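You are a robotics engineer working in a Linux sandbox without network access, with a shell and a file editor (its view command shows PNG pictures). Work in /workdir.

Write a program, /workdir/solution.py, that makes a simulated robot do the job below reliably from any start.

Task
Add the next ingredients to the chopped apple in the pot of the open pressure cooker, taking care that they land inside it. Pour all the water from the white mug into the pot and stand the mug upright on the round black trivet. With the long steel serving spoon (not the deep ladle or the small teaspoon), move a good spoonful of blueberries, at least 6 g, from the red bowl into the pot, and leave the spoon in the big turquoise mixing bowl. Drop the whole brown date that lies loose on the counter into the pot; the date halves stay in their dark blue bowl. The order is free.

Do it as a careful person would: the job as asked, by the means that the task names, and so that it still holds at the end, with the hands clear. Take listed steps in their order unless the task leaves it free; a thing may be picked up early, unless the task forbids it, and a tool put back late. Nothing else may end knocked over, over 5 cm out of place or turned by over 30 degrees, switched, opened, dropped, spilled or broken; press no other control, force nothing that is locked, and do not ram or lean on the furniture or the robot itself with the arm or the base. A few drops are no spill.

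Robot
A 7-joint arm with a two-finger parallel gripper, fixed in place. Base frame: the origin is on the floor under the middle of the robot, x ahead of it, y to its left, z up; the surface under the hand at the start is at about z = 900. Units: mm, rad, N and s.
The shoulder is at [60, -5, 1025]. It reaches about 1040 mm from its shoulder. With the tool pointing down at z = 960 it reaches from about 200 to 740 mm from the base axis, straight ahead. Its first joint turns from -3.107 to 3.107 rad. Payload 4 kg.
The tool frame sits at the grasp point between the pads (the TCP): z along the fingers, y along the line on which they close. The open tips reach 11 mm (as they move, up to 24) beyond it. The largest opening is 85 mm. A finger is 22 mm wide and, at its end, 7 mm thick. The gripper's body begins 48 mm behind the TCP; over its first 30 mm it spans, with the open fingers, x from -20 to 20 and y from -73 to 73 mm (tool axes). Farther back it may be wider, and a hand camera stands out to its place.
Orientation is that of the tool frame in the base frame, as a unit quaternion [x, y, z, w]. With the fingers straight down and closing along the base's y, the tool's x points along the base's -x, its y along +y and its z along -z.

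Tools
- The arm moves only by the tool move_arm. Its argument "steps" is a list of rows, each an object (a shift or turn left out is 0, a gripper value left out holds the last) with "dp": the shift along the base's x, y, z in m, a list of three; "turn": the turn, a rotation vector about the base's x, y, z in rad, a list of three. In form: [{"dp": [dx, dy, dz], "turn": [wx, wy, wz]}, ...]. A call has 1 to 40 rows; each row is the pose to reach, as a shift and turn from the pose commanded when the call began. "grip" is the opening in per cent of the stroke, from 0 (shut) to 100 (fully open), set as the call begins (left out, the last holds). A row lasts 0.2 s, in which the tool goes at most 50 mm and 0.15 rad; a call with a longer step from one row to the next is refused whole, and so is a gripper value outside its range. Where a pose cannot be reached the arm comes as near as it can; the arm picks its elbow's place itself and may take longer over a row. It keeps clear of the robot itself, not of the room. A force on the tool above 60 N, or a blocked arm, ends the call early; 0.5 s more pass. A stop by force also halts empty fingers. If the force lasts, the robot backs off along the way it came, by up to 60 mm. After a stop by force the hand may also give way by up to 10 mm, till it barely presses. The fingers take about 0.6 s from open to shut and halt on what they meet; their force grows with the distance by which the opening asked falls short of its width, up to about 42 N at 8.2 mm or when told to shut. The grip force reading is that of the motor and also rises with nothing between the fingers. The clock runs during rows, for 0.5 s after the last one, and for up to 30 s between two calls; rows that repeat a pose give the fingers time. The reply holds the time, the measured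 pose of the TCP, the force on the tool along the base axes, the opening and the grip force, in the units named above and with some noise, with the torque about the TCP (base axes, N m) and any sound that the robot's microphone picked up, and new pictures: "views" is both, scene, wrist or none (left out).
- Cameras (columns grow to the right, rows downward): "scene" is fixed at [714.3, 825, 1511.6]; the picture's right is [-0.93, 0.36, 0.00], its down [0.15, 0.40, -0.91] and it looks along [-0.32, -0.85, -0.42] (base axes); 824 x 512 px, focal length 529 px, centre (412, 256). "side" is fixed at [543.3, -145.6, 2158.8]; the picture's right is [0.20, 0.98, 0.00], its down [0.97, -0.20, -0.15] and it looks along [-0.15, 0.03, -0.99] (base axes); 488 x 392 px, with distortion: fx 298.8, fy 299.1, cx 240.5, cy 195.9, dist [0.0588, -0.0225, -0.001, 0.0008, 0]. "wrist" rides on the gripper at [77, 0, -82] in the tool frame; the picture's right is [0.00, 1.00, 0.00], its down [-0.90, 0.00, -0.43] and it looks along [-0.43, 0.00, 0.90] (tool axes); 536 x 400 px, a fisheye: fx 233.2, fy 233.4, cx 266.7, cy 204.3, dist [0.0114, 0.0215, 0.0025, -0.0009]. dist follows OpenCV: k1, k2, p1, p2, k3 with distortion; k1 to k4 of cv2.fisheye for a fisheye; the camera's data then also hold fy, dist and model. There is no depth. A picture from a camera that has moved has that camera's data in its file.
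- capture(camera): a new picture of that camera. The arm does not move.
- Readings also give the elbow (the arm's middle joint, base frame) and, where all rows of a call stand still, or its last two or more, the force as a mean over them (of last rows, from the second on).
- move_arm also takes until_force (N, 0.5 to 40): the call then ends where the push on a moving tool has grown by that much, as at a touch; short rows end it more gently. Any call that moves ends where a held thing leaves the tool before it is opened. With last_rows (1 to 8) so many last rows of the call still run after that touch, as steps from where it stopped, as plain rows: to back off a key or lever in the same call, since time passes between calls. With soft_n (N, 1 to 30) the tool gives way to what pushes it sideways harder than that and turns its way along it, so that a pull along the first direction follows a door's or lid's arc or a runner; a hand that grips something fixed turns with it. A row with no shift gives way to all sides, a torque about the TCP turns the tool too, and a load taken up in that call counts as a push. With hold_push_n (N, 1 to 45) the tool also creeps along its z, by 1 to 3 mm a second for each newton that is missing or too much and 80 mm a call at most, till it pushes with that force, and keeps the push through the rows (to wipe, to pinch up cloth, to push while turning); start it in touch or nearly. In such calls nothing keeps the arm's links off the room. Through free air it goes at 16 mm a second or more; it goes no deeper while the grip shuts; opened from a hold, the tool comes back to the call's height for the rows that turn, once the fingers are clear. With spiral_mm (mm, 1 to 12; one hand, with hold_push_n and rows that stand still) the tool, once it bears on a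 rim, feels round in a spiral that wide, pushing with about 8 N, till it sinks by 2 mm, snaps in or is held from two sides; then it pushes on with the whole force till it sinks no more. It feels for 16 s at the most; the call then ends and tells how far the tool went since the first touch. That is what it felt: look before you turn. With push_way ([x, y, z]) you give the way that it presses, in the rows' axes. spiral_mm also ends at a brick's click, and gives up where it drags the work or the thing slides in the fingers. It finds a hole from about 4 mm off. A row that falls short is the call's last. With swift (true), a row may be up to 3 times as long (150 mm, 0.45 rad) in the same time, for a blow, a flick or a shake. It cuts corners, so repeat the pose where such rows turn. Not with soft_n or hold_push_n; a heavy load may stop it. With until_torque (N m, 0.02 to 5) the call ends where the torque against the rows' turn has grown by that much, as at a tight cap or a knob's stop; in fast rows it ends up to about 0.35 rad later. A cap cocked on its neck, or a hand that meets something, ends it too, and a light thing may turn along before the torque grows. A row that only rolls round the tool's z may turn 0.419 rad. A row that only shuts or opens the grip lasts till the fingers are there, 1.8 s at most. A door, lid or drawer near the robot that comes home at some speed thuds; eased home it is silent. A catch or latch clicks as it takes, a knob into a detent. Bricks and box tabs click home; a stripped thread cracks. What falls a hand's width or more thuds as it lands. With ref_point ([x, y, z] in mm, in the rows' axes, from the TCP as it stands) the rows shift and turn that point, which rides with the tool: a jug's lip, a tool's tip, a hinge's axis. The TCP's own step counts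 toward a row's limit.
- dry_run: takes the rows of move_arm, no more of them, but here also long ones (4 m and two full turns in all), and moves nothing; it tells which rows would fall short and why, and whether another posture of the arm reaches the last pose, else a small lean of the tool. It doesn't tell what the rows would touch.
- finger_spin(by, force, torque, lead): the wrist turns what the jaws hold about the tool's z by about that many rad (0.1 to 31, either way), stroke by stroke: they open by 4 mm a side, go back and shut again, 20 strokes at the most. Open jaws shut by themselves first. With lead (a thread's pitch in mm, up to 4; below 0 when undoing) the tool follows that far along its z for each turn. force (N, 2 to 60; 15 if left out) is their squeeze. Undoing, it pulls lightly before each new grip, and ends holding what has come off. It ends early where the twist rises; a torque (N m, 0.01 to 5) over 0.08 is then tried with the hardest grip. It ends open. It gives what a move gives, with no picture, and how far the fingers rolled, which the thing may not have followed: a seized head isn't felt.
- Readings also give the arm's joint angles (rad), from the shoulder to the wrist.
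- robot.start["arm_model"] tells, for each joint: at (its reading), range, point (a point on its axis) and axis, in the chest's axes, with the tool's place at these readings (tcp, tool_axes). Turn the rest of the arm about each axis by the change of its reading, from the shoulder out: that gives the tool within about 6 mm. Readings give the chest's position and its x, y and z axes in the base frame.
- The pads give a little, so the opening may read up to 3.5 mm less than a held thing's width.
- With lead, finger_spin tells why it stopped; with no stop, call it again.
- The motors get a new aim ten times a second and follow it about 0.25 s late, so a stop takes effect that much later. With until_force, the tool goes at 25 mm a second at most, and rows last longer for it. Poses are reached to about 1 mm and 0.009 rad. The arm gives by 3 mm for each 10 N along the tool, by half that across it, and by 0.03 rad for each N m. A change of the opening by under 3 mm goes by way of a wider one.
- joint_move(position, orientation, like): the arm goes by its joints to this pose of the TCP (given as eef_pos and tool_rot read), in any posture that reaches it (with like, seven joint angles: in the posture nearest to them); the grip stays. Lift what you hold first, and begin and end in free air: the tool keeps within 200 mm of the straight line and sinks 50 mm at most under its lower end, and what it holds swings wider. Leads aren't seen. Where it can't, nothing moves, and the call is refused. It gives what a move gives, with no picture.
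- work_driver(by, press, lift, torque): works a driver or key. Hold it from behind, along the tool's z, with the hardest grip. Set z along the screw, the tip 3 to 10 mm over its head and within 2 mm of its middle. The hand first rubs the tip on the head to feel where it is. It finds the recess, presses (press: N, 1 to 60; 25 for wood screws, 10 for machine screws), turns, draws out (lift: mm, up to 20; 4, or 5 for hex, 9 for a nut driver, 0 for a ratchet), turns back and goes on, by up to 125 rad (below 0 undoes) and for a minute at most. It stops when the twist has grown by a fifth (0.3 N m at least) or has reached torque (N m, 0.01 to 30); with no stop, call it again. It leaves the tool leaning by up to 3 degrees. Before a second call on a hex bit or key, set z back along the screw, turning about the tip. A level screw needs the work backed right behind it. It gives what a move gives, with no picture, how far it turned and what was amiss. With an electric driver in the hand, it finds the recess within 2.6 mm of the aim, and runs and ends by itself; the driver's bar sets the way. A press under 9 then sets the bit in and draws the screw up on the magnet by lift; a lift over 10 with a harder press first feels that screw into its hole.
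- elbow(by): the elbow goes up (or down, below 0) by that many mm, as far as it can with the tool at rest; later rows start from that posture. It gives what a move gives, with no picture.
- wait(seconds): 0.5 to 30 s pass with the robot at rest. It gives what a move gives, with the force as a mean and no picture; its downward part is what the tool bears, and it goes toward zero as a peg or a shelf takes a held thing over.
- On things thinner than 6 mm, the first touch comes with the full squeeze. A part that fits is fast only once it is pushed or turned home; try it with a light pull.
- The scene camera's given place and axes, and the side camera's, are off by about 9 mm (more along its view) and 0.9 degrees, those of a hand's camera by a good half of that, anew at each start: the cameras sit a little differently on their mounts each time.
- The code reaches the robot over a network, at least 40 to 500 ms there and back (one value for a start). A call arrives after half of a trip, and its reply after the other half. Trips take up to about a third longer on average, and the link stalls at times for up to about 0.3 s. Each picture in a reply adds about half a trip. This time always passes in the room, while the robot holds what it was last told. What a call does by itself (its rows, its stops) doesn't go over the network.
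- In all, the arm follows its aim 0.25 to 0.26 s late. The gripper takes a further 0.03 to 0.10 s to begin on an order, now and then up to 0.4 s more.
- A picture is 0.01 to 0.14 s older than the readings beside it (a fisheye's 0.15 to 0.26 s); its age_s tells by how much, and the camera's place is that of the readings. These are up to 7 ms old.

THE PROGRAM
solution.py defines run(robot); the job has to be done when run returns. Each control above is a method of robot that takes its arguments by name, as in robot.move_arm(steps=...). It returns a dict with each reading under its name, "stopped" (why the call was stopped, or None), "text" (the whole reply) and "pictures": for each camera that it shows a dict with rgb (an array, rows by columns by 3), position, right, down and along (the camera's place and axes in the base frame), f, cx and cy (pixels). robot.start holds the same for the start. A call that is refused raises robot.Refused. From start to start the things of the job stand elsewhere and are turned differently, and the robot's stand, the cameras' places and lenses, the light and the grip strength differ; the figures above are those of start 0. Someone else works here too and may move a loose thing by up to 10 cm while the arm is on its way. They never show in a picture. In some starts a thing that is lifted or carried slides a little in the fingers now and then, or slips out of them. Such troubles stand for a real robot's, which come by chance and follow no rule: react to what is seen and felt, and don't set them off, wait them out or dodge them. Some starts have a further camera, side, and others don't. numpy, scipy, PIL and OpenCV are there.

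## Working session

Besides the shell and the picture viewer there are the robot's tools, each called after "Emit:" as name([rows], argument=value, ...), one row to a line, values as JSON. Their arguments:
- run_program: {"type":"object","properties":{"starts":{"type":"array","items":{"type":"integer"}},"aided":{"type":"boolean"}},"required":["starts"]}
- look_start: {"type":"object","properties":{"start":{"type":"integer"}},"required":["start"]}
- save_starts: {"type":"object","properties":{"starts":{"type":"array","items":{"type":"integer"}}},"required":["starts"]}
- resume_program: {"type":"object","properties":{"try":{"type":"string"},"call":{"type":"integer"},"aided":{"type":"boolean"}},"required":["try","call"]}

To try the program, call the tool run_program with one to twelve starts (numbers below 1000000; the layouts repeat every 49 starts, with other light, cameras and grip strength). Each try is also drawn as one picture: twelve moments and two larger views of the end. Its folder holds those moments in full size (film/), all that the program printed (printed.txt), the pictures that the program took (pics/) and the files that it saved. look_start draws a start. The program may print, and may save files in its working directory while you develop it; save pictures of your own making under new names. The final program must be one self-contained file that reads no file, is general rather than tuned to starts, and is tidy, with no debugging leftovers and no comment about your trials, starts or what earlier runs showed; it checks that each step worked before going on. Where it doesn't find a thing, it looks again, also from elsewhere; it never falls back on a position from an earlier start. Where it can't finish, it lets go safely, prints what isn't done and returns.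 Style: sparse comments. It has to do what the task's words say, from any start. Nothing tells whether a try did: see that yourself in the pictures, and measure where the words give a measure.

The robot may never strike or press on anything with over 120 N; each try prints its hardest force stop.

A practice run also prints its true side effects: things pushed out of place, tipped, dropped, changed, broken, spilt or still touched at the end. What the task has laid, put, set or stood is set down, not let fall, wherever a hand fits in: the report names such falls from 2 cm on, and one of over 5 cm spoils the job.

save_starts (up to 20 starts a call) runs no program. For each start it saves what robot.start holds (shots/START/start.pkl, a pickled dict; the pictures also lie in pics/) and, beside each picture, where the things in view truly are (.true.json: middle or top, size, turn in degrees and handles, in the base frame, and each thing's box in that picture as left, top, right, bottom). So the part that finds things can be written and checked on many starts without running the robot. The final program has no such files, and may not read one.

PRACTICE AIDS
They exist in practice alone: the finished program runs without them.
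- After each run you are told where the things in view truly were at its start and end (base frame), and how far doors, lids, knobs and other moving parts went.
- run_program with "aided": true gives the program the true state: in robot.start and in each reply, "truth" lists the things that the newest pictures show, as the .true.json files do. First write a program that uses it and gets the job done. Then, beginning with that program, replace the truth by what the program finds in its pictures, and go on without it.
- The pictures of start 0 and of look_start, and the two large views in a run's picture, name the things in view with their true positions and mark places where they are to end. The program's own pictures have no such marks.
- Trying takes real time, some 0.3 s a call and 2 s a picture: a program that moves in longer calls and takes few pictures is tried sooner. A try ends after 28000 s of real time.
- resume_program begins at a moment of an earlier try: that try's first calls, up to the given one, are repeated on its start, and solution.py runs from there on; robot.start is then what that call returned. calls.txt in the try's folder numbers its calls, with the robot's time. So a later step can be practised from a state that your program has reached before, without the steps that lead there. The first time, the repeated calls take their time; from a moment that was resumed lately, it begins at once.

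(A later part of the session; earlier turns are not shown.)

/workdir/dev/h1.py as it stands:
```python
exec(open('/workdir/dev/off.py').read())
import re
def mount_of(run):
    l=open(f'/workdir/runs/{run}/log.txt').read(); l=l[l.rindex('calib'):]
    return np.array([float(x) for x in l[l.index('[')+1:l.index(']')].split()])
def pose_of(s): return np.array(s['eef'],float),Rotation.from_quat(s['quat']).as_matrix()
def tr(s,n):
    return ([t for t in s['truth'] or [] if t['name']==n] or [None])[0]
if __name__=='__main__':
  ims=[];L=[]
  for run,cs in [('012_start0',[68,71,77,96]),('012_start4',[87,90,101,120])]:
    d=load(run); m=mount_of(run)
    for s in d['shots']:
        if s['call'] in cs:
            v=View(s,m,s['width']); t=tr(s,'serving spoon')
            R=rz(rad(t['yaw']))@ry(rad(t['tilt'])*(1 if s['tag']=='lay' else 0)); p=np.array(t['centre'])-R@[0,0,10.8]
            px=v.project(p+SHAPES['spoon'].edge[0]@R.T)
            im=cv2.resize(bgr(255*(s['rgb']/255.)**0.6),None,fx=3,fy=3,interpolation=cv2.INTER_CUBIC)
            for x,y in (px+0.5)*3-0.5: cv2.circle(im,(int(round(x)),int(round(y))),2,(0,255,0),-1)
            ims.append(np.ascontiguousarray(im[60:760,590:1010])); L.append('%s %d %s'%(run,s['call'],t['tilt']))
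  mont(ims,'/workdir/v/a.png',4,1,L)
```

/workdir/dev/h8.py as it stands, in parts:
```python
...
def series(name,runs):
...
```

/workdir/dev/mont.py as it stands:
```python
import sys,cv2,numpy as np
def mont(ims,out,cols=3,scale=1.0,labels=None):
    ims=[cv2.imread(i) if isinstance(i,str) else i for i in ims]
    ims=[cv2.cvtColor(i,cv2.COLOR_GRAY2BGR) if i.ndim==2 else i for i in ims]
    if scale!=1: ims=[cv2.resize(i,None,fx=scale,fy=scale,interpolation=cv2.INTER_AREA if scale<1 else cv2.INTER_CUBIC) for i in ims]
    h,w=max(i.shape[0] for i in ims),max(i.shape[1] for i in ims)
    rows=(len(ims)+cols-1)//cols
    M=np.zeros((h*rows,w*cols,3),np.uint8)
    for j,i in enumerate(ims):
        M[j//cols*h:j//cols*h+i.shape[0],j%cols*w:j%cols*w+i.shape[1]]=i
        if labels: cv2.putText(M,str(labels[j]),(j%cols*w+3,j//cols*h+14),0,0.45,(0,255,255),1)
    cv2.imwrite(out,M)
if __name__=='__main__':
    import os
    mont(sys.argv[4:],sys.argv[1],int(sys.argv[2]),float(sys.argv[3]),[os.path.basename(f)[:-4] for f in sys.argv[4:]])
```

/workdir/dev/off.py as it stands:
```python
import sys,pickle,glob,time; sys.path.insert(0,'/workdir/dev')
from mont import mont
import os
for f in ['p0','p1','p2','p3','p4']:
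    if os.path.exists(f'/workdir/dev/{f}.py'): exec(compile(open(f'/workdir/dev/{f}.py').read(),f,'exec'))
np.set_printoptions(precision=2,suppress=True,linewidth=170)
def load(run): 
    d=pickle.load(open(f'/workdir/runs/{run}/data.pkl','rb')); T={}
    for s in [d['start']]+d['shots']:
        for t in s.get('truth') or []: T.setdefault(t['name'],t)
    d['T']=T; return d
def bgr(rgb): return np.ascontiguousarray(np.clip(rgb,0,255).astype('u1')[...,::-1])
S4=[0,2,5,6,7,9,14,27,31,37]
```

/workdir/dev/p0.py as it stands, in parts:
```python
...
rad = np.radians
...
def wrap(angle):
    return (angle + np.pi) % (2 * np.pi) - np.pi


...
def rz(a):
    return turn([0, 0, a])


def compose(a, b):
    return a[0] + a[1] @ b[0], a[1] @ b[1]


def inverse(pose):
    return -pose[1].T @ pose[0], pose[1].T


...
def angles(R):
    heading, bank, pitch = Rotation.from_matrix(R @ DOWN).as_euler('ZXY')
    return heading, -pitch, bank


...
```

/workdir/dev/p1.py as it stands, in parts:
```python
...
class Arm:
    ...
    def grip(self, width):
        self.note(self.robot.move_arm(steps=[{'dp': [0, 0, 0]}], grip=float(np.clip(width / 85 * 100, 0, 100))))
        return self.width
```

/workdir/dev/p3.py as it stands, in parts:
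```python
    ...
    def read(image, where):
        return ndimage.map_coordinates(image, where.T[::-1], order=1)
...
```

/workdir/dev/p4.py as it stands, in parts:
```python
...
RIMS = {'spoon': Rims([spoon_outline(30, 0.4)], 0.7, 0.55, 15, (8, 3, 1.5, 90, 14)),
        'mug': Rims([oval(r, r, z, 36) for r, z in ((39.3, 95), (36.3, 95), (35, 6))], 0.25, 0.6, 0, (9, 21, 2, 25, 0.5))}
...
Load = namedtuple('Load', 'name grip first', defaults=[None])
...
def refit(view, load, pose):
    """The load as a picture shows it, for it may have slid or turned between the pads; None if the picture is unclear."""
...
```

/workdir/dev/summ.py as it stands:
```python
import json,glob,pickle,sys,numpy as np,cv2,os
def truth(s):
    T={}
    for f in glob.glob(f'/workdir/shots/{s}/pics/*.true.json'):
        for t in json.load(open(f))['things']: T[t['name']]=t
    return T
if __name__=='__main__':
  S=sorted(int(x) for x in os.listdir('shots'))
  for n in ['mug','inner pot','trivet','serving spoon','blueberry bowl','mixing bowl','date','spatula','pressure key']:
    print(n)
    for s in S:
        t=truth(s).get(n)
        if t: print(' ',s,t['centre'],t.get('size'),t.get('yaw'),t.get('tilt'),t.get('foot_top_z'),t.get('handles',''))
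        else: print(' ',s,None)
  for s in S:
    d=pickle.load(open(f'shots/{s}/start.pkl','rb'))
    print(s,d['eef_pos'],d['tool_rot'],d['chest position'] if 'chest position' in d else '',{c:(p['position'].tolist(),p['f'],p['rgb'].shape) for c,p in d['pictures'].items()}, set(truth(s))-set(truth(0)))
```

View /workdir/v/a.png

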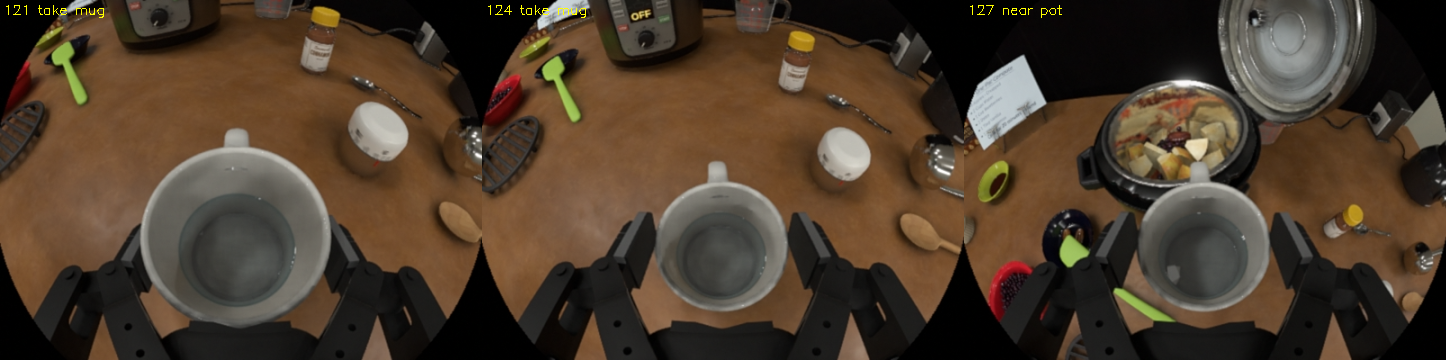

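```bash
cd /workdir; for r in 15 18; do echo == $r; grep -n "HELD.*spoon score\|TROUBLE\|SEEN.*spoon spoon\|thud\|stopped\|REFUSED" runs/023_start$r/log.txt | sed -E 's/F\[[^]]*\] M\[[^]]*\]//; s/q\[[^]]*\]//' | cut -c1-170 | head -48; done
```

```text
== 15
11:REFUSED joint_move it found no way there; nothing moved
61:SEEN find spoon spoon [ 269.6 -251.4  900. ] yaw 270 score 0.73 err [-0.4 -1.4] dyaw 0
65:SEEN near spoon spoon [ 269.2 -251.5  900. ] yaw 270 score 0.67 err [-0.8 -1.5] dyaw 0
67:SEEN take spoon spoon [ 269.  -251.3  900. ] yaw 270 score 0.66 err [-1.  -1.3] dyaw 0
69:SEEN take spoon spoon [ 269.3 -251.2  900. ] yaw 270 score 0.62 err [-0.7 -1.2] dyaw 0
72:HELD take spoon spoon score 0.56 slide 14.3  | [-0.  2. -1.] dtilt -0 | [ 1.  2. -0.] dtilt -13
76:  #77 move t183 p[299.2, -264.8, 928.6] h-112 l30 b13  w9.9 f43.7  stopped in row 17: the force on the tool changed by as much as was asked; the commanded pose now lie
80:TROUBLE the spoon sat askew between the pads
85:SEEN find spoon spoon [ 301.6 -267.7  900. ] yaw 247 score 0.71 err [-0.4 -0.7] dyaw -1
88:SEEN near spoon spoon [ 300.7 -268.3  900. ] yaw 247 score 0.62 err [-1.3 -1.3] dyaw -1
90:SEEN take spoon spoon [ 300.3 -267.9  900. ] yaw 248 score 0.55 err [-1.7 -0.9] dyaw -0
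92:SEEN take spoon spoon [ 298.6 -267.8  900. ] yaw 249 score 0.40 err [-3.4 -0.8] dyaw 1
95:HELD take spoon spoon score 0.62 slide 7.9  | [1. 1. 1.] dtilt 15 | [1. 2. 0.] dtilt 2
102:TROUBLE the spoon sat askew between the pads
107:SEEN find spoon spoon [ 335.5 -260.   900. ] yaw 248 score 0.66 err [-1.5 -1. ] dyaw -0
110:SEEN near spoon spoon [ 335.8 -259.4  900. ] yaw 248 score 0.78 err [-1.2 -0.4] dyaw -0
112:SEEN take spoon spoon [ 335.8 -259.4  900. ] yaw 248 score 0.73 err [-1.2 -0.4] dyaw 0
114:SEEN take spoon spoon [ 335.6 -259.6  900. ] yaw 248 score 0.65 err [-1.4 -0.6] dyaw 0
117:HELD take spoon spoon score 0.55 slide 0.0  | [-0.  0. -1.] dtilt 1 | [-0.  0. -1.] dtilt 1
127:HELD near red bowl spoon score 0.78 slide 2.2  | [-0. -1. -0.] dtilt 2 | [-0. -0. -1.] dtilt 1
134:HELD count spoon score 0.86 slide 2.1  | [-0. -1.  0.] dtilt 1 | [0. 0. 0.] dtilt 0
139:HELD near pot spoon score 0.84 slide 2.4  | [-1.  0.  0.] dtilt 2 | [-1.  1. -0.] dtilt 1
143:HELD tip spoon score 0.76 slide 2.7  | [-1. -0. -1.] dtilt 1 | [-0.  0. -1.] dtilt 0
150:HELD near mixing bowl spoon score 0.75 slide 4.0  | [-1.  0. -0.] dtilt -1 | [ 0.  1. -1.] dtilt 1
153:HELD lay spoon score 0.70 slide 3.0  | [-1.  1.  1.] dtilt -1 | [-0.  1.  0.] dtilt 0
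156:HELD lay spoon score 0.65 slide 2.2  | [-1.  0.  1.] dtilt -1 | [-0.  1.  0.] dtilt -0
205:  #197 move t488 p[388.6, -29.9, 990.8] h55 l55 b0  w78.7 f43.3  stopped in row 10: the force on the tool changed by as much as was asked; the commanded pose now lies
== 18
11:REFUSED joint_move it found no way there; nothing moved
62:SEEN find spoon spoon [ 243.1 -263.8  900. ] yaw 109 score 0.69 err [ 0.1 -0.8] dyaw -1
63:REFUSED joint_move it found no way there; nothing moved
66:REFUSED joint_move it found no way there; nothing moved
73:SEEN near spoon spoon [ 242.7 -263.3  900. ] yaw 109 score 0.65 err [-0.3 -0.3] dyaw -1
75:SEEN take spoon spoon [ 242.4 -263.3  900. ] yaw 109 score 0.60 err [-0.6 -0.3] dyaw -1
77:SEEN take spoon spoon [ 242.6 -262.9  900. ] yaw 110 score 0.48 err [-0.4  0.1] dyaw -0
80:HELD take spoon spoon score 0.59 slide 6.6  | [-2.  0.  1.] dtilt 15 | [-1.  0.  1.] dtilt 3
82:TROUBLE the spoon sat askew between the pads
85:REFUSED joint_move it found no way there; nothing moved
88:REFUSED joint_move it found no way there; nothing moved
94:SEEN find spoon spoon [ 261.1 -307.   900. ] yaw 102 score 0.79 err [-0.9 -0. ] dyaw -2
95:REFUSED joint_move it found no way there; nothing moved
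98:REFUSED joint_move it found no way there; nothing moved
105:SEEN near spoon spoon [ 261.8 -305.7  900. ] yaw 103 score 0.71 err [-0.2  1.3] dyaw -1
107:SEEN take spoon spoon [ 262.4 -305.7  900. ] yaw 103 score 0.64 err [0.4 1.3] dyaw -1
109:SEEN take spoon spoon [ 261.9 -304.2  900. ] yaw 103 score 0.52 err [-0.1  2.8] dyaw -1
112:HELD take spoon spoon score 0.62 slide 6.7  | [-2. -2.  0.] dtilt 14 | [-1. -1. -0.] dtilt 2
116:  #111 move t218 p[290.5, -296.3, 928.9] h76 l35 b-12  w9.9 f30.7  stopped in row 17: the force on the tool changed by as much as was asked; the commanded pose now li
120:TROUBLE the spoon sat askew between the pads
123:REFUSED joint_move it found no way there; nothing moved
126:REFUSED joint_move it found no way there; nothing moved
132:SEEN find spoon spoon [ 293.7 -293.5  900. ] yaw 78 score 0.86 err [-0.3  0.5] dyaw 0
133:REFUSED joint_move it found no way there; nothing moved
136:REFUSED joint_move it found no way there; nothing moved
143:SEEN near spoon spoon [ 294.1 -293.1  900. ] yaw 78 score 0.69 err [0.1 0.9] dyaw 0
145:SEEN take spoon spoon [ 294.  -293.4  900. ] yaw 78 score 0.64 err [0.  0.6] dyaw 0
147:SEEN take spoon spoon [ 294.1 -293.7  900. ] yaw 78 score 0.68 err [0.1 0.3] dyaw 0
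149:  #140 move t266 p[293.1, -295.6, 969.9] h78 l35 b-0  w0.0 f24.5  stopped in row 7: the held thing left the tool; the commanded pose is now the measured one
151:TROUBLE the spoon slipped out
174:REFUSED joint_move it found no way there; nothing moved
178:SEEN find spoon spoon [ 293.9 -294.1  900. ] yaw 76 score 0.73 err [0.9 1.9] dyaw -2
179:REFUSED joint_move it found no way there; nothing moved
184:SEEN find spoon spoon [ 293.  -295.6  900. ] yaw 78 score 0.84 err [-0.   0.4] dyaw 0
185:REFUSED joint_move it found no way there; nothing moved
188:REFUSED joint_move it found no way there; nothing moved
195:SEEN near spoon spoon [ 293.5 -295.5  900. ] yaw 78 score 0.68 err [0.5 0.5] dyaw 0
197:SEEN take spoon spoon [ 293.7 -295.8  900. ] yaw 78 score 0.65 err [0.7 0.2] dyaw -0
199:SEEN take spoon spoon [ 293.5 -295.5  900. ] yaw 78 score 0.68 err [0.5 0.5] dyaw 0
202:HELD take spoon spoon score 0.62 slide 0.7  | [-0. -0. -0.] dtilt 1 | [ 0. -0. -1.] dtilt 1
208:HELD near red bowl spoon score 0.90 slide 13.3  | [-0. -1. -1.] dtilt 6 | [-0.  1. -1.] dtilt 0
215:HELD count spoon score 0.90 slide 4.4  | [-1.  0. -0.] dtilt -1 | [-1. -0. -1.] dtilt 1
220:HELD near pot spoon score 0.88 slide 5.3  | [ 0.  0. -1.] dtilt -1 | [-1.  1. -1.] dtilt 1
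224:HELD tip spoon score 0.76 slide 2.7  | [-0.  1.  0.] dtilt 0 | [2. 1. 0.] dtilt -1
232:HELD near mixing bowl spoon score 0.77 slide 0.8  | [ 0.  1. -0.] dtilt 0 | [ 0.  1. -1.] dtilt 0
235:HELD lay spoon score 0.72 slide 1.2  | [-0.  1. -0.] dtilt 0 | [ 1.  1. -1.] dtilt 0
238:HELD lay spoon score 0.72 slide 1.8  | [-0.  1. -0.] dtilt 0 | [-0.  1. -1.] dtilt -0
286:  #272 move t539 p[389.8, 18.9, 993.0] h64 l52 b0  w78.6 f30.1  stopped in row 9: the force on the tool changed by as much as was asked; the commanded pose now lies o
```

```bash
cd /workdir; sed -n '58,72p;78,93p;148,184p' runs/023_start18/log.txt | sed -E 's/F\[[^]]*\] M\[[^]]*\]//' | cut -c1-190
```

```text
  #59 move t120 p[663.8, -85.0, 1257.0] h-9 l35 b0  w34.5 f0.0 q[-0.1, 0.3, 0.0, 1.0, 0.0, 1.2, -0.0] 
  #60 join t124 p[356.3, -159.1, 1225.9] h-77 l20 b-0  w34.5 f0.0 q[-0.1, -0.1, 0.1, 1.4, 0.3, 1.6, -1.1] 
  #61 join t126 p[260.8, -140.4, 1215.5] h-100 l15 b0  w34.5 f0.1 q[-0.3, -0.2, 0.0, 1.5, 0.3, 1.8, -1.4] 
  #62 move t127 p[260.5, -140.6, 1158.1] h-100 l15 b-0  w34.5 f0.1 q[-0.3, -0.2, 0.0, 1.7, 0.3, 1.6, -1.4] 
SEEN find spoon spoon [ 243.1 -263.8  900. ] yaw 109 score 0.69 err [ 0.1 -0.8] dyaw -1
REFUSED joint_move it found no way there; nothing moved
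  dry every row is in reach
  #65 move t132 p[263.3, -170.7, 1127.7] h-50 l20 b-0  w34.5 f0.0 q[-0.1, -0.4, 0.3, 1.9, 0.3, 1.3, -0.6] 
REFUSED joint_move it found no way there; nothing moved
  dry every row is in reach
  #67 move t134 p[261.2, -186.2, 1111.9] h-25 l22 b0  w34.5 f0.0 q[0.1, -0.5, 0.5, 2.0, 0.3, 1.2, -0.1] 
  #68 join t140 p[258.9, -210.0, 1089.3] h12 l26 b-0  w34.5 f0.1 q[-1.2, -0.1, 0.1, 2.0, -0.5, 1.3, 1.6] 
  #69 join t143 p[248.4, -250.6, 1050.7] h75 l32 b0  w34.5 f0.1 q[-1.3, 0.3, -0.0, 1.6, -0.3, 1.7, 2.6] 
  #70 join t145 p[243.3, -267.0, 1035.2] h100 l35 b0  w34.5 f0.1 q[-1.1, 0.5, -0.0, 1.4, -0.2, 1.8, 2.9] 
  #71 move t146 p[242.3, -267.2, 1008.9] h100 l35 b-0  w34.5 f0.0 q[-1.1, 0.5, -0.0, 1.5, -0.2, 1.7, 2.9] 
  #77 move t153 p[243.1, -266.6, 929.2] h100 l35 b0  w10.4 f30.8 q[-1.1, 0.6, -0.0, 1.6, -0.1, 1.5, 2.9] 
  #78 move t155 p[243.4, -267.6, 968.8] h100 l35 b0  w10.4 f31.1 q[-1.1, 0.6, -0.0, 1.6, -0.1, 1.6, 2.9] 
HELD take spoon spoon score 0.59 slide 6.6  | [-2.  0.  1.] dtilt 15 | [-1.  0.  1.] dtilt 3
  #80 move t158 p[243.2, -266.8, 1039.8] h100 l35 b0  w0.0 f22.7 q[-1.1, 0.5, -0.0, 1.4, -0.1, 1.8, 2.9] 
TROUBLE the spoon sat askew between the pads
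  #82 move t160 p[243.2, -266.8, 1039.4] h100 l35 b0  w34.2 f0.1 q[-1.1, 0.5, -0.0, 1.4, -0.1, 1.8, 2.9] 
  #83 join t163 p[255.8, -229.3, 1077.0] h37 l29 b0  w34.2 f0.1 q[-1.3, 0.1, 0.1, 1.8, -0.5, 1.5, 2.1] 
REFUSED joint_move it found no way there; nothing moved
  dry every row is in reach
  #85 move t166 p[262.7, -199.5, 1106.5] h-12 l24 b0  w34.2 f0.1 q[-1.4, -0.3, -0.2, 2.0, -0.4, 1.2, 1.1] 
REFUSED joint_move it found no way there; nothing moved
  dry every row is in reach
  #87 move t168 p[264.4, -184.8, 1120.8] h-38 l22 b-0  w34.2 f0.1 q[-1.5, -0.4, -0.4, 2.0, -0.3, 1.2, 0.5] 
  #88 join t176 p[265.8, -163.6, 1144.0] h-75 l17 b-0  w34.2 f0.1 q[-0.4, -0.3, -0.0, 1.8, 0.2, 1.4, -0.9] 
  #89 join t178 p[265.2, -149.2, 1158.5] h-100 l15 b0  w34.2 f0.0 q[-0.3, -0.2, -0.0, 1.7, 0.3, 1.6, -1.4] 
  #90 move t180 p[263.9, -149.3, 1158.4] h-100 l15 b0  w34.2 f0.0 q[-0.3, -0.2, -0.0, 1.7, 0.3, 1.6, -1.4] 
  #139 move t264 p[293.0, -295.7, 929.0] h78 l35 b-0  w10.7 f31.2 q[-1.2, 0.6, -0.0, 1.5, -0.3, 1.5, 2.7] 
  #140 move t266 p[293.1, -295.6, 969.9] h78 l35 b-0  w0.0 f24.5 q[-1.2, 0.6, -0.0, 1.5, -0.3, 1.6, 2.6] stopped in row 7: the held thing left the tool; the commanded pose is now the measure
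  #141 wait t267 p[293.1, -295.5, 969.7] h78 l35 b-0  w0.0 f24.3 q[-1.2, 0.6, -0.0, 1.5, -0.3, 1.6, 2.6] 
TROUBLE the spoon slipped out
  #143 move t268 p[293.1, -295.6, 969.7] h78 l35 b-0  w34.0 f0.1 q[-1.2, 0.6, -0.0, 1.5, -0.3, 1.6, 2.6] 
  #144 move t270 p[293.0, -295.9, 1036.2] h78 l35 b-0  w34.0 f0.0 q[-1.2, 0.5, -0.0, 1.4, -0.3, 1.8, 2.6] 
  #145 join t274 p[147.4, -347.6, 1167.9] h-11 l20 b-0  w34.0 f0.0 q[-1.5, 0.0, 0.1, 1.5, -0.3, 1.6, 1.4] 
  #146 join t278 p[29.4, -342.7, 1273.2] h-82 l8 b0  w34.0 f0.1 q[-1.5, 0.0, 0.2, 1.1, -0.1, 1.9, 0.3] 
  #147 join t280 p[0.9, -335.5, 1300.3] h-100 l5 b-0  w34.0 f0.1 q[-1.7, 0.1, 0.1, 0.9, -0.0, 2.0, 0.0] 
  #148 move t282 p[1.0, -334.3, 1299.8] h-100 l5 b0  w34.0 f0.0 q[-1.7, 0.1, 0.1, 0.9, -0.0, 2.0, 0.0] 
  #150 join t285 p[230.4, -294.3, 1299.5] h-60 l5 b-0  w34.0 f0.1 q[-1.1, 0.1, -0.0, 0.9, 0.0, 2.0, -0.0] 
  #151 move t286 p[229.7, -294.4, 1300.7] h-60 l5 b0  w34.0 f0.1 q[-1.1, 0.1, -0.0, 0.9, 0.0, 2.0, -0.0] 
  #153 join t289 p[379.5, -115.8, 1300.4] h-20 l5 b-0  w34.0 f0.1 q[-0.4, 0.1, -0.1, 0.9, 0.0, 2.0, -0.0] 
  #154 move t290 p[379.4, -117.5, 1299.9] h-20 l5 b0  w34.0 f0.2 q[-0.4, 0.1, -0.1, 0.9, 0.0, 2.0, 0.0] 
  #156 join t293 p[379.2, 116.4, 1299.8] h20 l5 b0  w34.0 f0.0 q[0.3, 0.1, -0.1, 0.9, 0.0, 2.0, 0.0] 
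  #157 move t295 p[379.4, 115.9, 1299.7] h20 l5 b0  w34.0 f0.1 q[0.3, 0.1, -0.0, 0.9, 0.0, 2.0, 0.0] 
  #159 join t298 p[229.5, 294.1, 1300.3] h60 l5 b0  w34.0 f0.1 q[1.0, 0.1, -0.1, 0.9, 0.0, 2.0, -0.0] 
  #160 move t299 p[230.5, 294.0, 1300.1] h60 l5 b0  w34.0 f0.1 q[1.0, 0.1, -0.1, 0.9, 0.0, 2.0, -0.0] 
  #162 join t301 p[245.5, 300.5, 1306.9] h58 l17 b0  w34.0 f0.1 q[1.0, -0.0, -0.0, 1.1, -0.0, 1.8, 0.0] 
  #163 join t302 p[261.3, 306.0, 1313.4] h56 l30 b0  w34.0 f0.0 q[1.0, -0.2, 0.0, 1.3, 0.0, 1.5, -0.0] 
  #164 join t304 p[278.2, 311.1, 1320.0] h55 l42 b0  w34.0 f0.1 q[1.0, -0.3, 0.0, 1.5, 0.0, 1.2, -0.0] 
  #165 move t306 p[277.1, 311.2, 1319.8] h55 l42 b-0  w34.0 f0.0 q[1.0, -0.3, 0.0, 1.5, 0.0, 1.2, 0.0] 
  #167 join t308 p[427.3, 97.5, 1320.2] h15 l42 b0  w34.0 f0.1 q[0.3, -0.3, 0.0, 1.5, -0.0, 1.2, 0.0] 
  #168 move t310 p[427.1, 98.8, 1320.1] h15 l42 b-0  w34.0 f0.0 q[0.3, -0.3, 0.0, 1.5, -0.0, 1.2, 0.0] 
  #170 join t313 p[404.3, -160.6, 1319.9] h-25 l42 b0  w34.0 f0.0 q[-0.4, -0.3, 0.0, 1.5, -0.0, 1.2, 0.0] 
  #171 move t314 p[404.3, -160.6, 1319.9] h-25 l42 b0  w34.0 f0.0 q[-0.4, -0.3, 0.0, 1.5, -0.0, 1.2, 0.0] 
REFUSED joint_move it found no way there; nothing moved
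  dry every row is in reach
  #174 move t317 p[189.5, -357.5, 1320.6] h-70 l42 b-0  w34.0 f0.0 q[-0.6, -0.3, 0.4, 1.5, 0.3, 1.3, -0.3] 
  #175 move t319 p[190.1, -357.4, 1319.5] h-70 l42 b-0  w34.0 f0.0 q[-0.6, -0.3, 0.3, 1.5, 0.3, 1.3, -0.3] 
SEEN find spoon spoon [ 293.9 -294.1  900. ] yaw 76 score 0.73 err [0.9 1.9] dyaw -2
REFUSED joint_move it found no way there; nothing moved
  dry every row is in reach
  #178 move t328 p[300.7, -202.9, 1181.6] h-93 l19 b-0  w34.0 f0.1 q[-0.4, -0.1, -0.0, 1.6, 0.3, 1.6, -1.2] 
  #179 join t329 p[307.8, -175.5, 1158.8] h-96 l15 b-0  w34.0 f0.1 q[-0.4, -0.1, -0.1, 1.6, 0.3, 1.5, -1.3] 
  #180 move t330 p[306.9, -175.4, 1158.4] h-97 l15 b0  w34.0 f0.1 q[-0.4, -0.1, -0.1, 1.6, 0.2, 1.5, -1.3] 
SEEN find spoon spoon [ 293.  -295.6  900. ] yaw 78 score 0.84 err [-0.   0.4] dyaw 0
```

```bash
cd /workdir; python3 - <<'E'
import json,glob
o=[]
for k in range(39):
    for f in glob.glob(f'shots/{k}/pics/*.true.json'):
        d=json.load(open(f)); d=d if isinstance(d,list) else d.get('things',d)
        t=[x for x in d if x['name']=='serving spoon']
        if t: o.append((k,t[0].get('tilt'))); break
print(o)
E
cat dev/sim.py | sed -n 1,110p | cut -c1-220
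```

```text
[(0, 0), (1, 0), (2, 0), (3, 0), (4, 0), (5, 0), (6, 0), (7, 0), (8, 0), (9, 0), (10, 0), (11, 0), (12, 0), (13, 0), (14, 0), (15, 0), (16, 0), (17, 0), (18, 0), (19, 0), (20, 0), (21, 0), (22, 0), (23, 0), (24, 0), (25, 0), (26, 0), (27, 0), (28, 0), (29, 0), (30, 0), (31, 0), (32, 0), (33, 0), (34, 0), (35, 0), (36, 0), (37, 0), (38, 0)]
# offline kinematic run of the whole job with true places: python3 dev/sim.py first last [shake] [v]
import sys
exec(open('/workdir/dev/kin.py').read().split("if __name__")[0])
exec(compile(open('/workdir/dev/p5.py').read(),'p5','exec'))
from summ import truth
NAMES={'mug':'mug','spoon':'serving spoon','date':'date','trivet':'trivet','mixing bowl':'mixing bowl','red bowl':'blueberry bowl','pot':'inner pot'}
class Fake:
    class Refused(Exception): pass
    def __init__(s,start):
        s.start=start; s.K=Kin(start); s.q=np.array(start['joint angles']); s.w=85.; s.f=0; s.tag=''; s.H=[]; s.ev=[]; s.t=0; s.obj=None; s.calls=0; s.wob=0; s.trace=[]
    def reply(s,text='',what=''):
        p,R,P,A=s.K.fk(s.q); s.calls+=1
        if what: s.trace.append('%s %-12s p%s %s q%s'%(what,s.tag,p.round(0),np.degrees(angles(R)).round(0),s.q.round(1)))
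        return {'eef_pos':p,'tool_rot':Rotation.from_matrix(R).as_quat(),'width':s.w,'finger_force':s.f,'elbow':P[3],'joint angles':s.q,'stopped':None,'text':text,'mean force':[0,0,0]}
    def rec(s,q): s.H.append((s.tag,q,s.cook.load,round(s.w),dict(s.cook.room.places),s.cook.filled))
    def run(s,steps):
        p,R=s.K.fk(s.q)[:2]; q=s.q; out=[]
        for row in steps:
            P,Q=p+1000*np.array(row['dp']),turn(row.get('turn',[0,0,0]))@R
            a,B=s.K.fk(q)[:2]; n=int(apart((a,B),(P,Q))/25)+1
            for k in range(1,n+1): q,e=s.K.ik(q,a+(P-a)*k/n,turn(turn_of(Q@B.T)*k/n)@B,n=10)
            out.append(q)
            if e>0.004: return out,False
        return out,True
    def move_arm(s,steps,grip=None,**k):
        if grip is not None:
            s.w,s.f=grip*.85,0
            if s.obj and s.w<s.obj: s.w,s.f=s.obj,20
        qs,ok=s.run(steps); s.t+=0.2*len(qs)+1
        for q in qs[::2]+qs[-1:]: s.rec(q)
        s.q=qs[-1]
        if not ok: s.ev.append('SHORT '+s.tag)
        return s.reply('' if ok else 'out of reach','move')
    def dry_run(s,steps):
        ok=s.run(steps)[1]
        if not ok: s.ev.append('dry '+s.tag)
        return {'text':'' if ok else 'fall short'}
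    def joint_move(s,position,orientation,like=None):
        if like is None: s.ev.append('NOLIKE '+s.tag); raise s.Refused('no like')
        q,e=s.K.ik(np.array(like),np.array(position),Rotation.from_quat(orientation).as_matrix(),n=20)
        qs=np.linspace(s.q,q,9); P=np.array([s.K.fk(x)[0] for x in qs])
        if e>0.004 or q[1]<-0.28 and q[0]<0.1 or np.linalg.norm(P-np.linspace(P[0],P[-1],9),axis=1).max()>200 or P[:,2].min()<min(P[0,2],P[-1,2])-50:
            s.ev.append('r'); raise s.Refused('no way')
        for x in qs[2::2]: s.rec(x)
        if np.linalg.norm(P[0]-P[-1])<1: s.wob=max(s.wob,max(apart(s.K.fk(x)[:2],s.K.fk(q)[:2]) for x in qs))
        s.t+=1.5+abs(q-s.q).max()*1.5; s.q=q
        return s.reply('','jump')
    def elbow(s,by):
        p,R=s.K.fk(s.q)[:2]; s.ev.append('e')
        for _ in range(60):
            a,Q,P,A=s.K.fk(s.q); J=np.vstack([np.cross(A,a-P).T/1000,A.T]); n=np.linalg.svd(J)[2][-1]
            c=[s.K.ik(np.clip(s.q+0.06*k*n,*s.K.lim.T),p,R) for k in(-1,1)]; c=[(s.K.fk(q)[2][3][2],i,q) for i,(q,e) in enumerate(c) if e<0.002]
            if not c or max(c)[0]<P[3][2]+0.3: break
            s.q=max(c)[2]; s.rec(s.q)
        s.t+=2
        return s.reply('','elbow')
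    def wait(s,seconds): s.t+=seconds; return s.reply()
    def say(s,*a):
        if a[0]=='TROUBLE': s.ev.append('TROUBLE %s (%s)'%(a[1],s.tag))
    def seen(s,*a): pass
    def save(s): pass
class SimCook(Cook):
    def picture(s): s.view=None
    def locate(s,views,name,centre=None,reach=None):
        s.room.places[name]=s.true[name]; return s.true[name]
    def survey(s):
        s.robot.tag='survey'; s.sweep(LOOK_ROUND); s.room.places['pot']=s.true['pot']
        a=np.degrees(s.arm.azimuth(s.true['pot'].p)); s.sweep([(a - 45, 450, 250, 75, 15), (a - 25, 360, 250, 0, 0), (a - 30, 420, 250, -75, 15)])
        s.room.places.update(s.true); s.homes=dict(s.true)
    def confirm(s,name,leeway=8):
        if name in s.shake and s.robot.tag.startswith('near'):
            s.true[name]=s.shake.pop(name); return None
        return s.true[name]
    def note_slide(s): return 0
    def brown_in_pot(s): return 0.1*(s.load is None)
    def berries_on_spoon(s): return 20*(s.robot.tag=='count')
    def take(s,name):
        s.robot.obj={'date':23,'spoon':10,'mug':78.8}[name]; s.robot.obj,o=None,s.robot.obj; s.arm.grip(GRASPS[name].opening); s.robot.obj=o
        Cook.take(s,name)
    def feel(s,poses,force=2.5):
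        if s.robot.tag=='stand': Cook.feel(s,[shifted(poses[0],15*UP)]); s.true['mug']=s.true['trivet']; return True
        return Cook.feel(s,poses)
def world(s,rng):
    T=truth(s); P={n:Place(at(T[tn]['centre'],900)-(19*flat(rad(T[tn]['yaw'])) if n=='mug' else 0),rad(T[tn]['yaw']),1) for n,tn in NAMES.items()}
    return P
RAD={'mug':60,'spoon':50,'date':25,'trivet':90,'mixing bowl':105,'red bowl':88,'pot':150}
def discs(n,pl): return [(pl.p+s*flat(pl.yaw),r) for s,r in ({'spoon':[(-125,12),(-80,12),(-40,12),(0,12),(40,12),(95,40)],'mug':[(0,42),(55,25)]}.get(n) or [(0,RAD[n])])]
def shake(P,rng,names):
    out={}
    for n in names:
        for _ in range(50):
            pl=P[n]._replace(p=P[n].p+rng.uniform(40,100)*flat(rng.uniform(0,7)),yaw=P[n].yaw+rng.uniform(-.3,.3))
            if pl.p[0]>170+RAD[n]*.6 and all(gap(a,b)>r+q+5 for m in P if m!=n for o in (P[m],out.get(m,P[m])) for a,r in discs(n,pl) for b,q in discs(m,o)): out[n]=pl; break
    return out
def go(s,seed,verbose):
    global search,share
    rng=np.random.default_rng(seed*100+s); rb=Fake(pickle.load(open(f'/workdir/shots/{s}/start.pkl','rb')))
    def make(robot):
        c=SimCook(robot); c.true=world(s,rng); c.shake=shake(c.true,rng,['date','spoon','mug','trivet','red bowl','mixing bowl']) if seed else {}
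        W=iter([2,0]*9); c.arm.weigh=lambda:next(W); rb.cook=c; return c
    search=lambda *a:None; share=lambda *a:0.7
    out=[]; G=dict(globals()); G.update(Cook=make,Spy=lambda r:r,print=lambda *a:out.append(' '.join(map(str,a))))
    import types; types.FunctionType(run.__code__,G)(rb)
    c=rb.cook; Q=np.array([h[1] for h in rb.H]); room=Room(c.arm); link=(99,''); hand=(99,''); el=(9999,''); tilt=0
    for tag,q,ld,w,places,filled in rb.H:
        p,R,P,A=rb.K.fk(q); room.places=places; el=min(el,(P[3][2],tag))
        if not places: continue
        pts=np.vstack([np.linspace(P[2],P[3],6),np.linspace(P[3],P[5],8)]); tb=room.tubes(())[1:]
        link=min(link,(min(room.clearance(pts,tb,150),pts[:,2].min()-900)-46,tag))
        if tag[:4] in('near','find','surv'):
```

```bash
cd /workdir; cat > dev/s3.py <<'E'
exec(open('/workdir/dev/off.py').read())
runs=[r.split('/')[-1] for r in sorted(glob.glob('/workdir/runs/01[7-9]*')+glob.glob('/workdir/runs/02*'))] if len(sys.argv)<2 else sys.argv[1:]
for run in runs:
    d=load(run); prev=None
    for s in d['shots']:
        t=[t for t in s['truth'] or [] if t['name']=='serving spoon']
        if not t: continue
        t=t[0]
        if s['tag']=='take spoon' and s.get('load')=='spoon' and prev and not prev[0].get('load'):
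            p,t0=prev; h,l,b=np.degrees(angles(Rotation.from_quat(p['quat']).as_matrix()))
            off=(np.array(p['eef'])-t0['centre'])@rz(rad(t0['yaw']))
            print(run,s['call'],'before tilt',t0['tilt'],'after',t['tilt'],'skew %.0f lean %.0f'%(np.degrees(wrap(rad(h-t0['yaw']))),l),'off',off.round(1),'w',s['width'])
        prev=(s,t)
E
python3 dev/s3.py
```

```text
017_start1 76 before tilt 0 after 1 skew -0 lean 35 off [-3.7 -0.4 18.6] w 10.1
017_start10 75 before tilt 0 after 1 skew 0 lean 35 off [-2.9  1.  18.6] w 10.2
017_start11 73 before tilt 0 after 2 skew 0 lean 25 off [ 0.9 -1.1 17.7] w 10.0
017_start13 72 before tilt 0 after 1 skew 1 lean 35 off [-2.  -0.3 18. ] w 9.7
017_start2 76 before tilt 0 after 1 skew 1 lean 25 off [ 0.4 -0.6 17.7] w 10.3
017_start5 98 before tilt 3 after 1 skew -1 lean 35 off [-0.4  0.9 17.3] w 9.8
019_start16 82 before tilt 0 after 2 skew -0 lean 35 off [-1.9 -1.1 18.2] w 10.2
019_start2 90 before tilt 0 after 1 skew 1 lean 30 off [-1.3 -0.6 17.3] w 9.6
019_start22 74 before tilt 0 after 2 skew -0 lean 20 off [-0.6  0.1 17.2] w 10.3
019_start27 96 before tilt 17 after 18 skew 16 lean 25 off [ 0.1 -1.9 18.3] w 10.2
019_start37 75 before tilt 0 after 1 skew -0 lean 25 off [ 1.4 -0.8 18.4] w 9.8
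019_start6 93 before tilt 0 after 3 skew -0 lean 35 off [-2.8 -1.4 18.1] w 10.5
020_start27 93 before tilt 17 after 89 skew 17 lean 25 off [-2.1 -2.7 18.3] w 2.5
020_start27 134 before tilt 17 after 17 skew -1 lean 30 off [-0.4 -1.1 17.6] w 10.0
020_start27 171 before tilt 13 after 10 skew -1 lean 30 off [-1.9  0.7 19. ] w 10.4
021_start27 93 before tilt 17 after 18 skew 17 lean 25 off [-1.6 -2.5 18.5] w 9.8
022_start27 93 before tilt 17 after 16 skew 17 lean 25 off [ 0.4 -2.4 17.3] w 9.9
022_start27 119 before tilt 0 after 0 skew 0 lean 30 off [-1.4  0.5 18.3] w 10.3
023_start15 73 before tilt 0 after 0 skew 0 lean 25 off [-0.  -0.8 17.4] w 10.4
023_start15 96 before tilt 17 after 15 skew -0 lean 35 off [-2.5 -0.3 18.1] w 9.9
023_start15 118 before tilt 3 after 1 skew -0 lean 35 off [-1.9  0.3 19.2] w 10.1
023_start17 75 before tilt 0 after 0 skew 0 lean 30 off [-1.   0.1 18.6] w 10.2
023_start18 79 before tilt 0 after 15 skew -10 lean 35 off [-3.4  1.1 17.8] w 10.4
023_start18 107 before tilt 17 after 14 skew -1 lean 35 off [-2.9  0.3 18.5] w 10.4
023_start18 197 before tilt 3 after 1 skew -0 lean 35 off [-2.8  0.1 18.3] w 10.5
023_start19 77 before tilt 0 after 3 skew -1 lean 30 off [-2.  -1.4 18. ] w 10.4
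023_start20 75 before tilt 0 after 1 skew 0 lean 35 off [-2.1 -0.8 18.3] w 9.9
023_start3 74 before tilt 0 after 1 skew -0 lean 30 off [-1.1 -0.5 18.6] w 9.8
023_start4 77 before tilt 0 after 2 skew -0 lean 35 off [-1.  -1.2 17.4] w 9.8
023_start8 73 before tilt 0 after 1 skew 0 lean 20 off [ 2.3 -0.9 17.9] w 9.8
```

```bash
cd /workdir
cat > dev/s4.py <<'E'
exec(open('/workdir/dev/h8.py').read().split("\nif __name__")[0])
runs=[r.split('/')[-1] for r in sorted(glob.glob('/workdir/runs/01[5-9]*')+glob.glob('/workdir/runs/02*'))]
D=[x for x in series('mug',runs) if x[1]['tag'] in('take mug','near pot','near trivet','stand')]
base=RIMS['mug']
for up in (21,45):
    RIMS['mug']=base._replace(slides=(9,up,2,25,0.5),least=0); o={}; t0=time.time()
    for run,s,v,t,g in D:
        L=refit(v,Load('mug',g,g),pose_of(s)); p,R=compose(pose_of(s),inverse(L.grip)); e=np.array(t['centre'])-(p+R@[19,0,47.5])
        if run=='023_start17' or abs(e[2])>8: print(up,run,s['call'],s['tag'],round(refit.score,2),refit.x,e,'hang',(L.grip[0]-g[0]).round(1))
        else: o.setdefault(s['tag'],[]).append((refit.score,np.hypot(*e[:2]),e[2]))
    for k,a in o.items(): a=np.array(a); print(up,k,len(a),'score',a[:,0].min().round(2),'xy',a[:,1].max().round(1),'z',np.percentile(a[:,2],[0,50,100]))
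    print((time.time()-t0)/len(D))
E
python3 dev/s4.py; python3 -c "
import pickle;print(pickle.load(open('/workdir/shots/0/start.pkl','rb'))['arm_model']['range'])"
```

```text
21 019_start22 147 stand 0.78 [-1.97 -5.43  0.13 18.73  0.  ] [  0.64   0.2  -11.69] hang [ 2.  -0.1  5.4]
21 023_start17 124 take mug 0.46 [ -3.39 -15.42   0.3   -3.92  -0.  ] [ -1.93   1.69 -22.74] hang [-3.4  0.3 15.4]
21 023_start17 127 near pot 0.6 [0.75 8.99 0.4  2.71 0.  ] [  0.9    2.28 -48.94] hang [ 0.7  0.4 -9. ]
21 take mug 20 score 0.68 xy 3.5 z [-2.84 -0.76  0.73]
21 near pot 20 score 0.68 xy 3.5 z [-5.52 -1.09  0.29]
21 near trivet 19 score 0.77 xy 2.5 z [-1.13 -0.06  0.82]
21 stand 37 score 0.76 xy 3.6 z [-4.11 -0.42  0.8 ]
0.46830322525717993
45 019_start22 147 stand 0.78 [-1.96 -5.43  0.12 18.78  0.  ] [  0.64   0.19 -11.68] hang [ 2.  -0.1  5.4]
45 023_start17 124 take mug 0.69 [ -1.08 -36.02   0.6   -1.75  -0.  ] [-0.31  2.53 -2.68] hang [-1.1  0.6 36. ]
45 023_start17 127 near pot 0.72 [ -1.92 -33.69   0.45  -2.76  -0.  ] [ 0.24  2.37 -5.08] hang [-1.9  0.5 33.7]
45 take mug 20 score 0.67 xy 3.5 z [-2.77 -0.78  0.73]
45 near pot 20 score 0.68 xy 3.5 z [-5.32 -1.09  0.3 ]
45 near trivet 19 score 0.79 xy 2.8 z [-1.94 -0.07  0.82]
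45 stand 37 score 0.74 xy 3.2 z [-3.78 -0.38  0.8 ]
1.1066095708596586
[[-3.05433, 3.05433], [-2.19911, 2.19911], [-3.05433, 3.05433], [0.03491, 2.53073], [-3.05433, 3.05433], [-2.04204, 2.04204], [-3.05433, 3.05433]]
```

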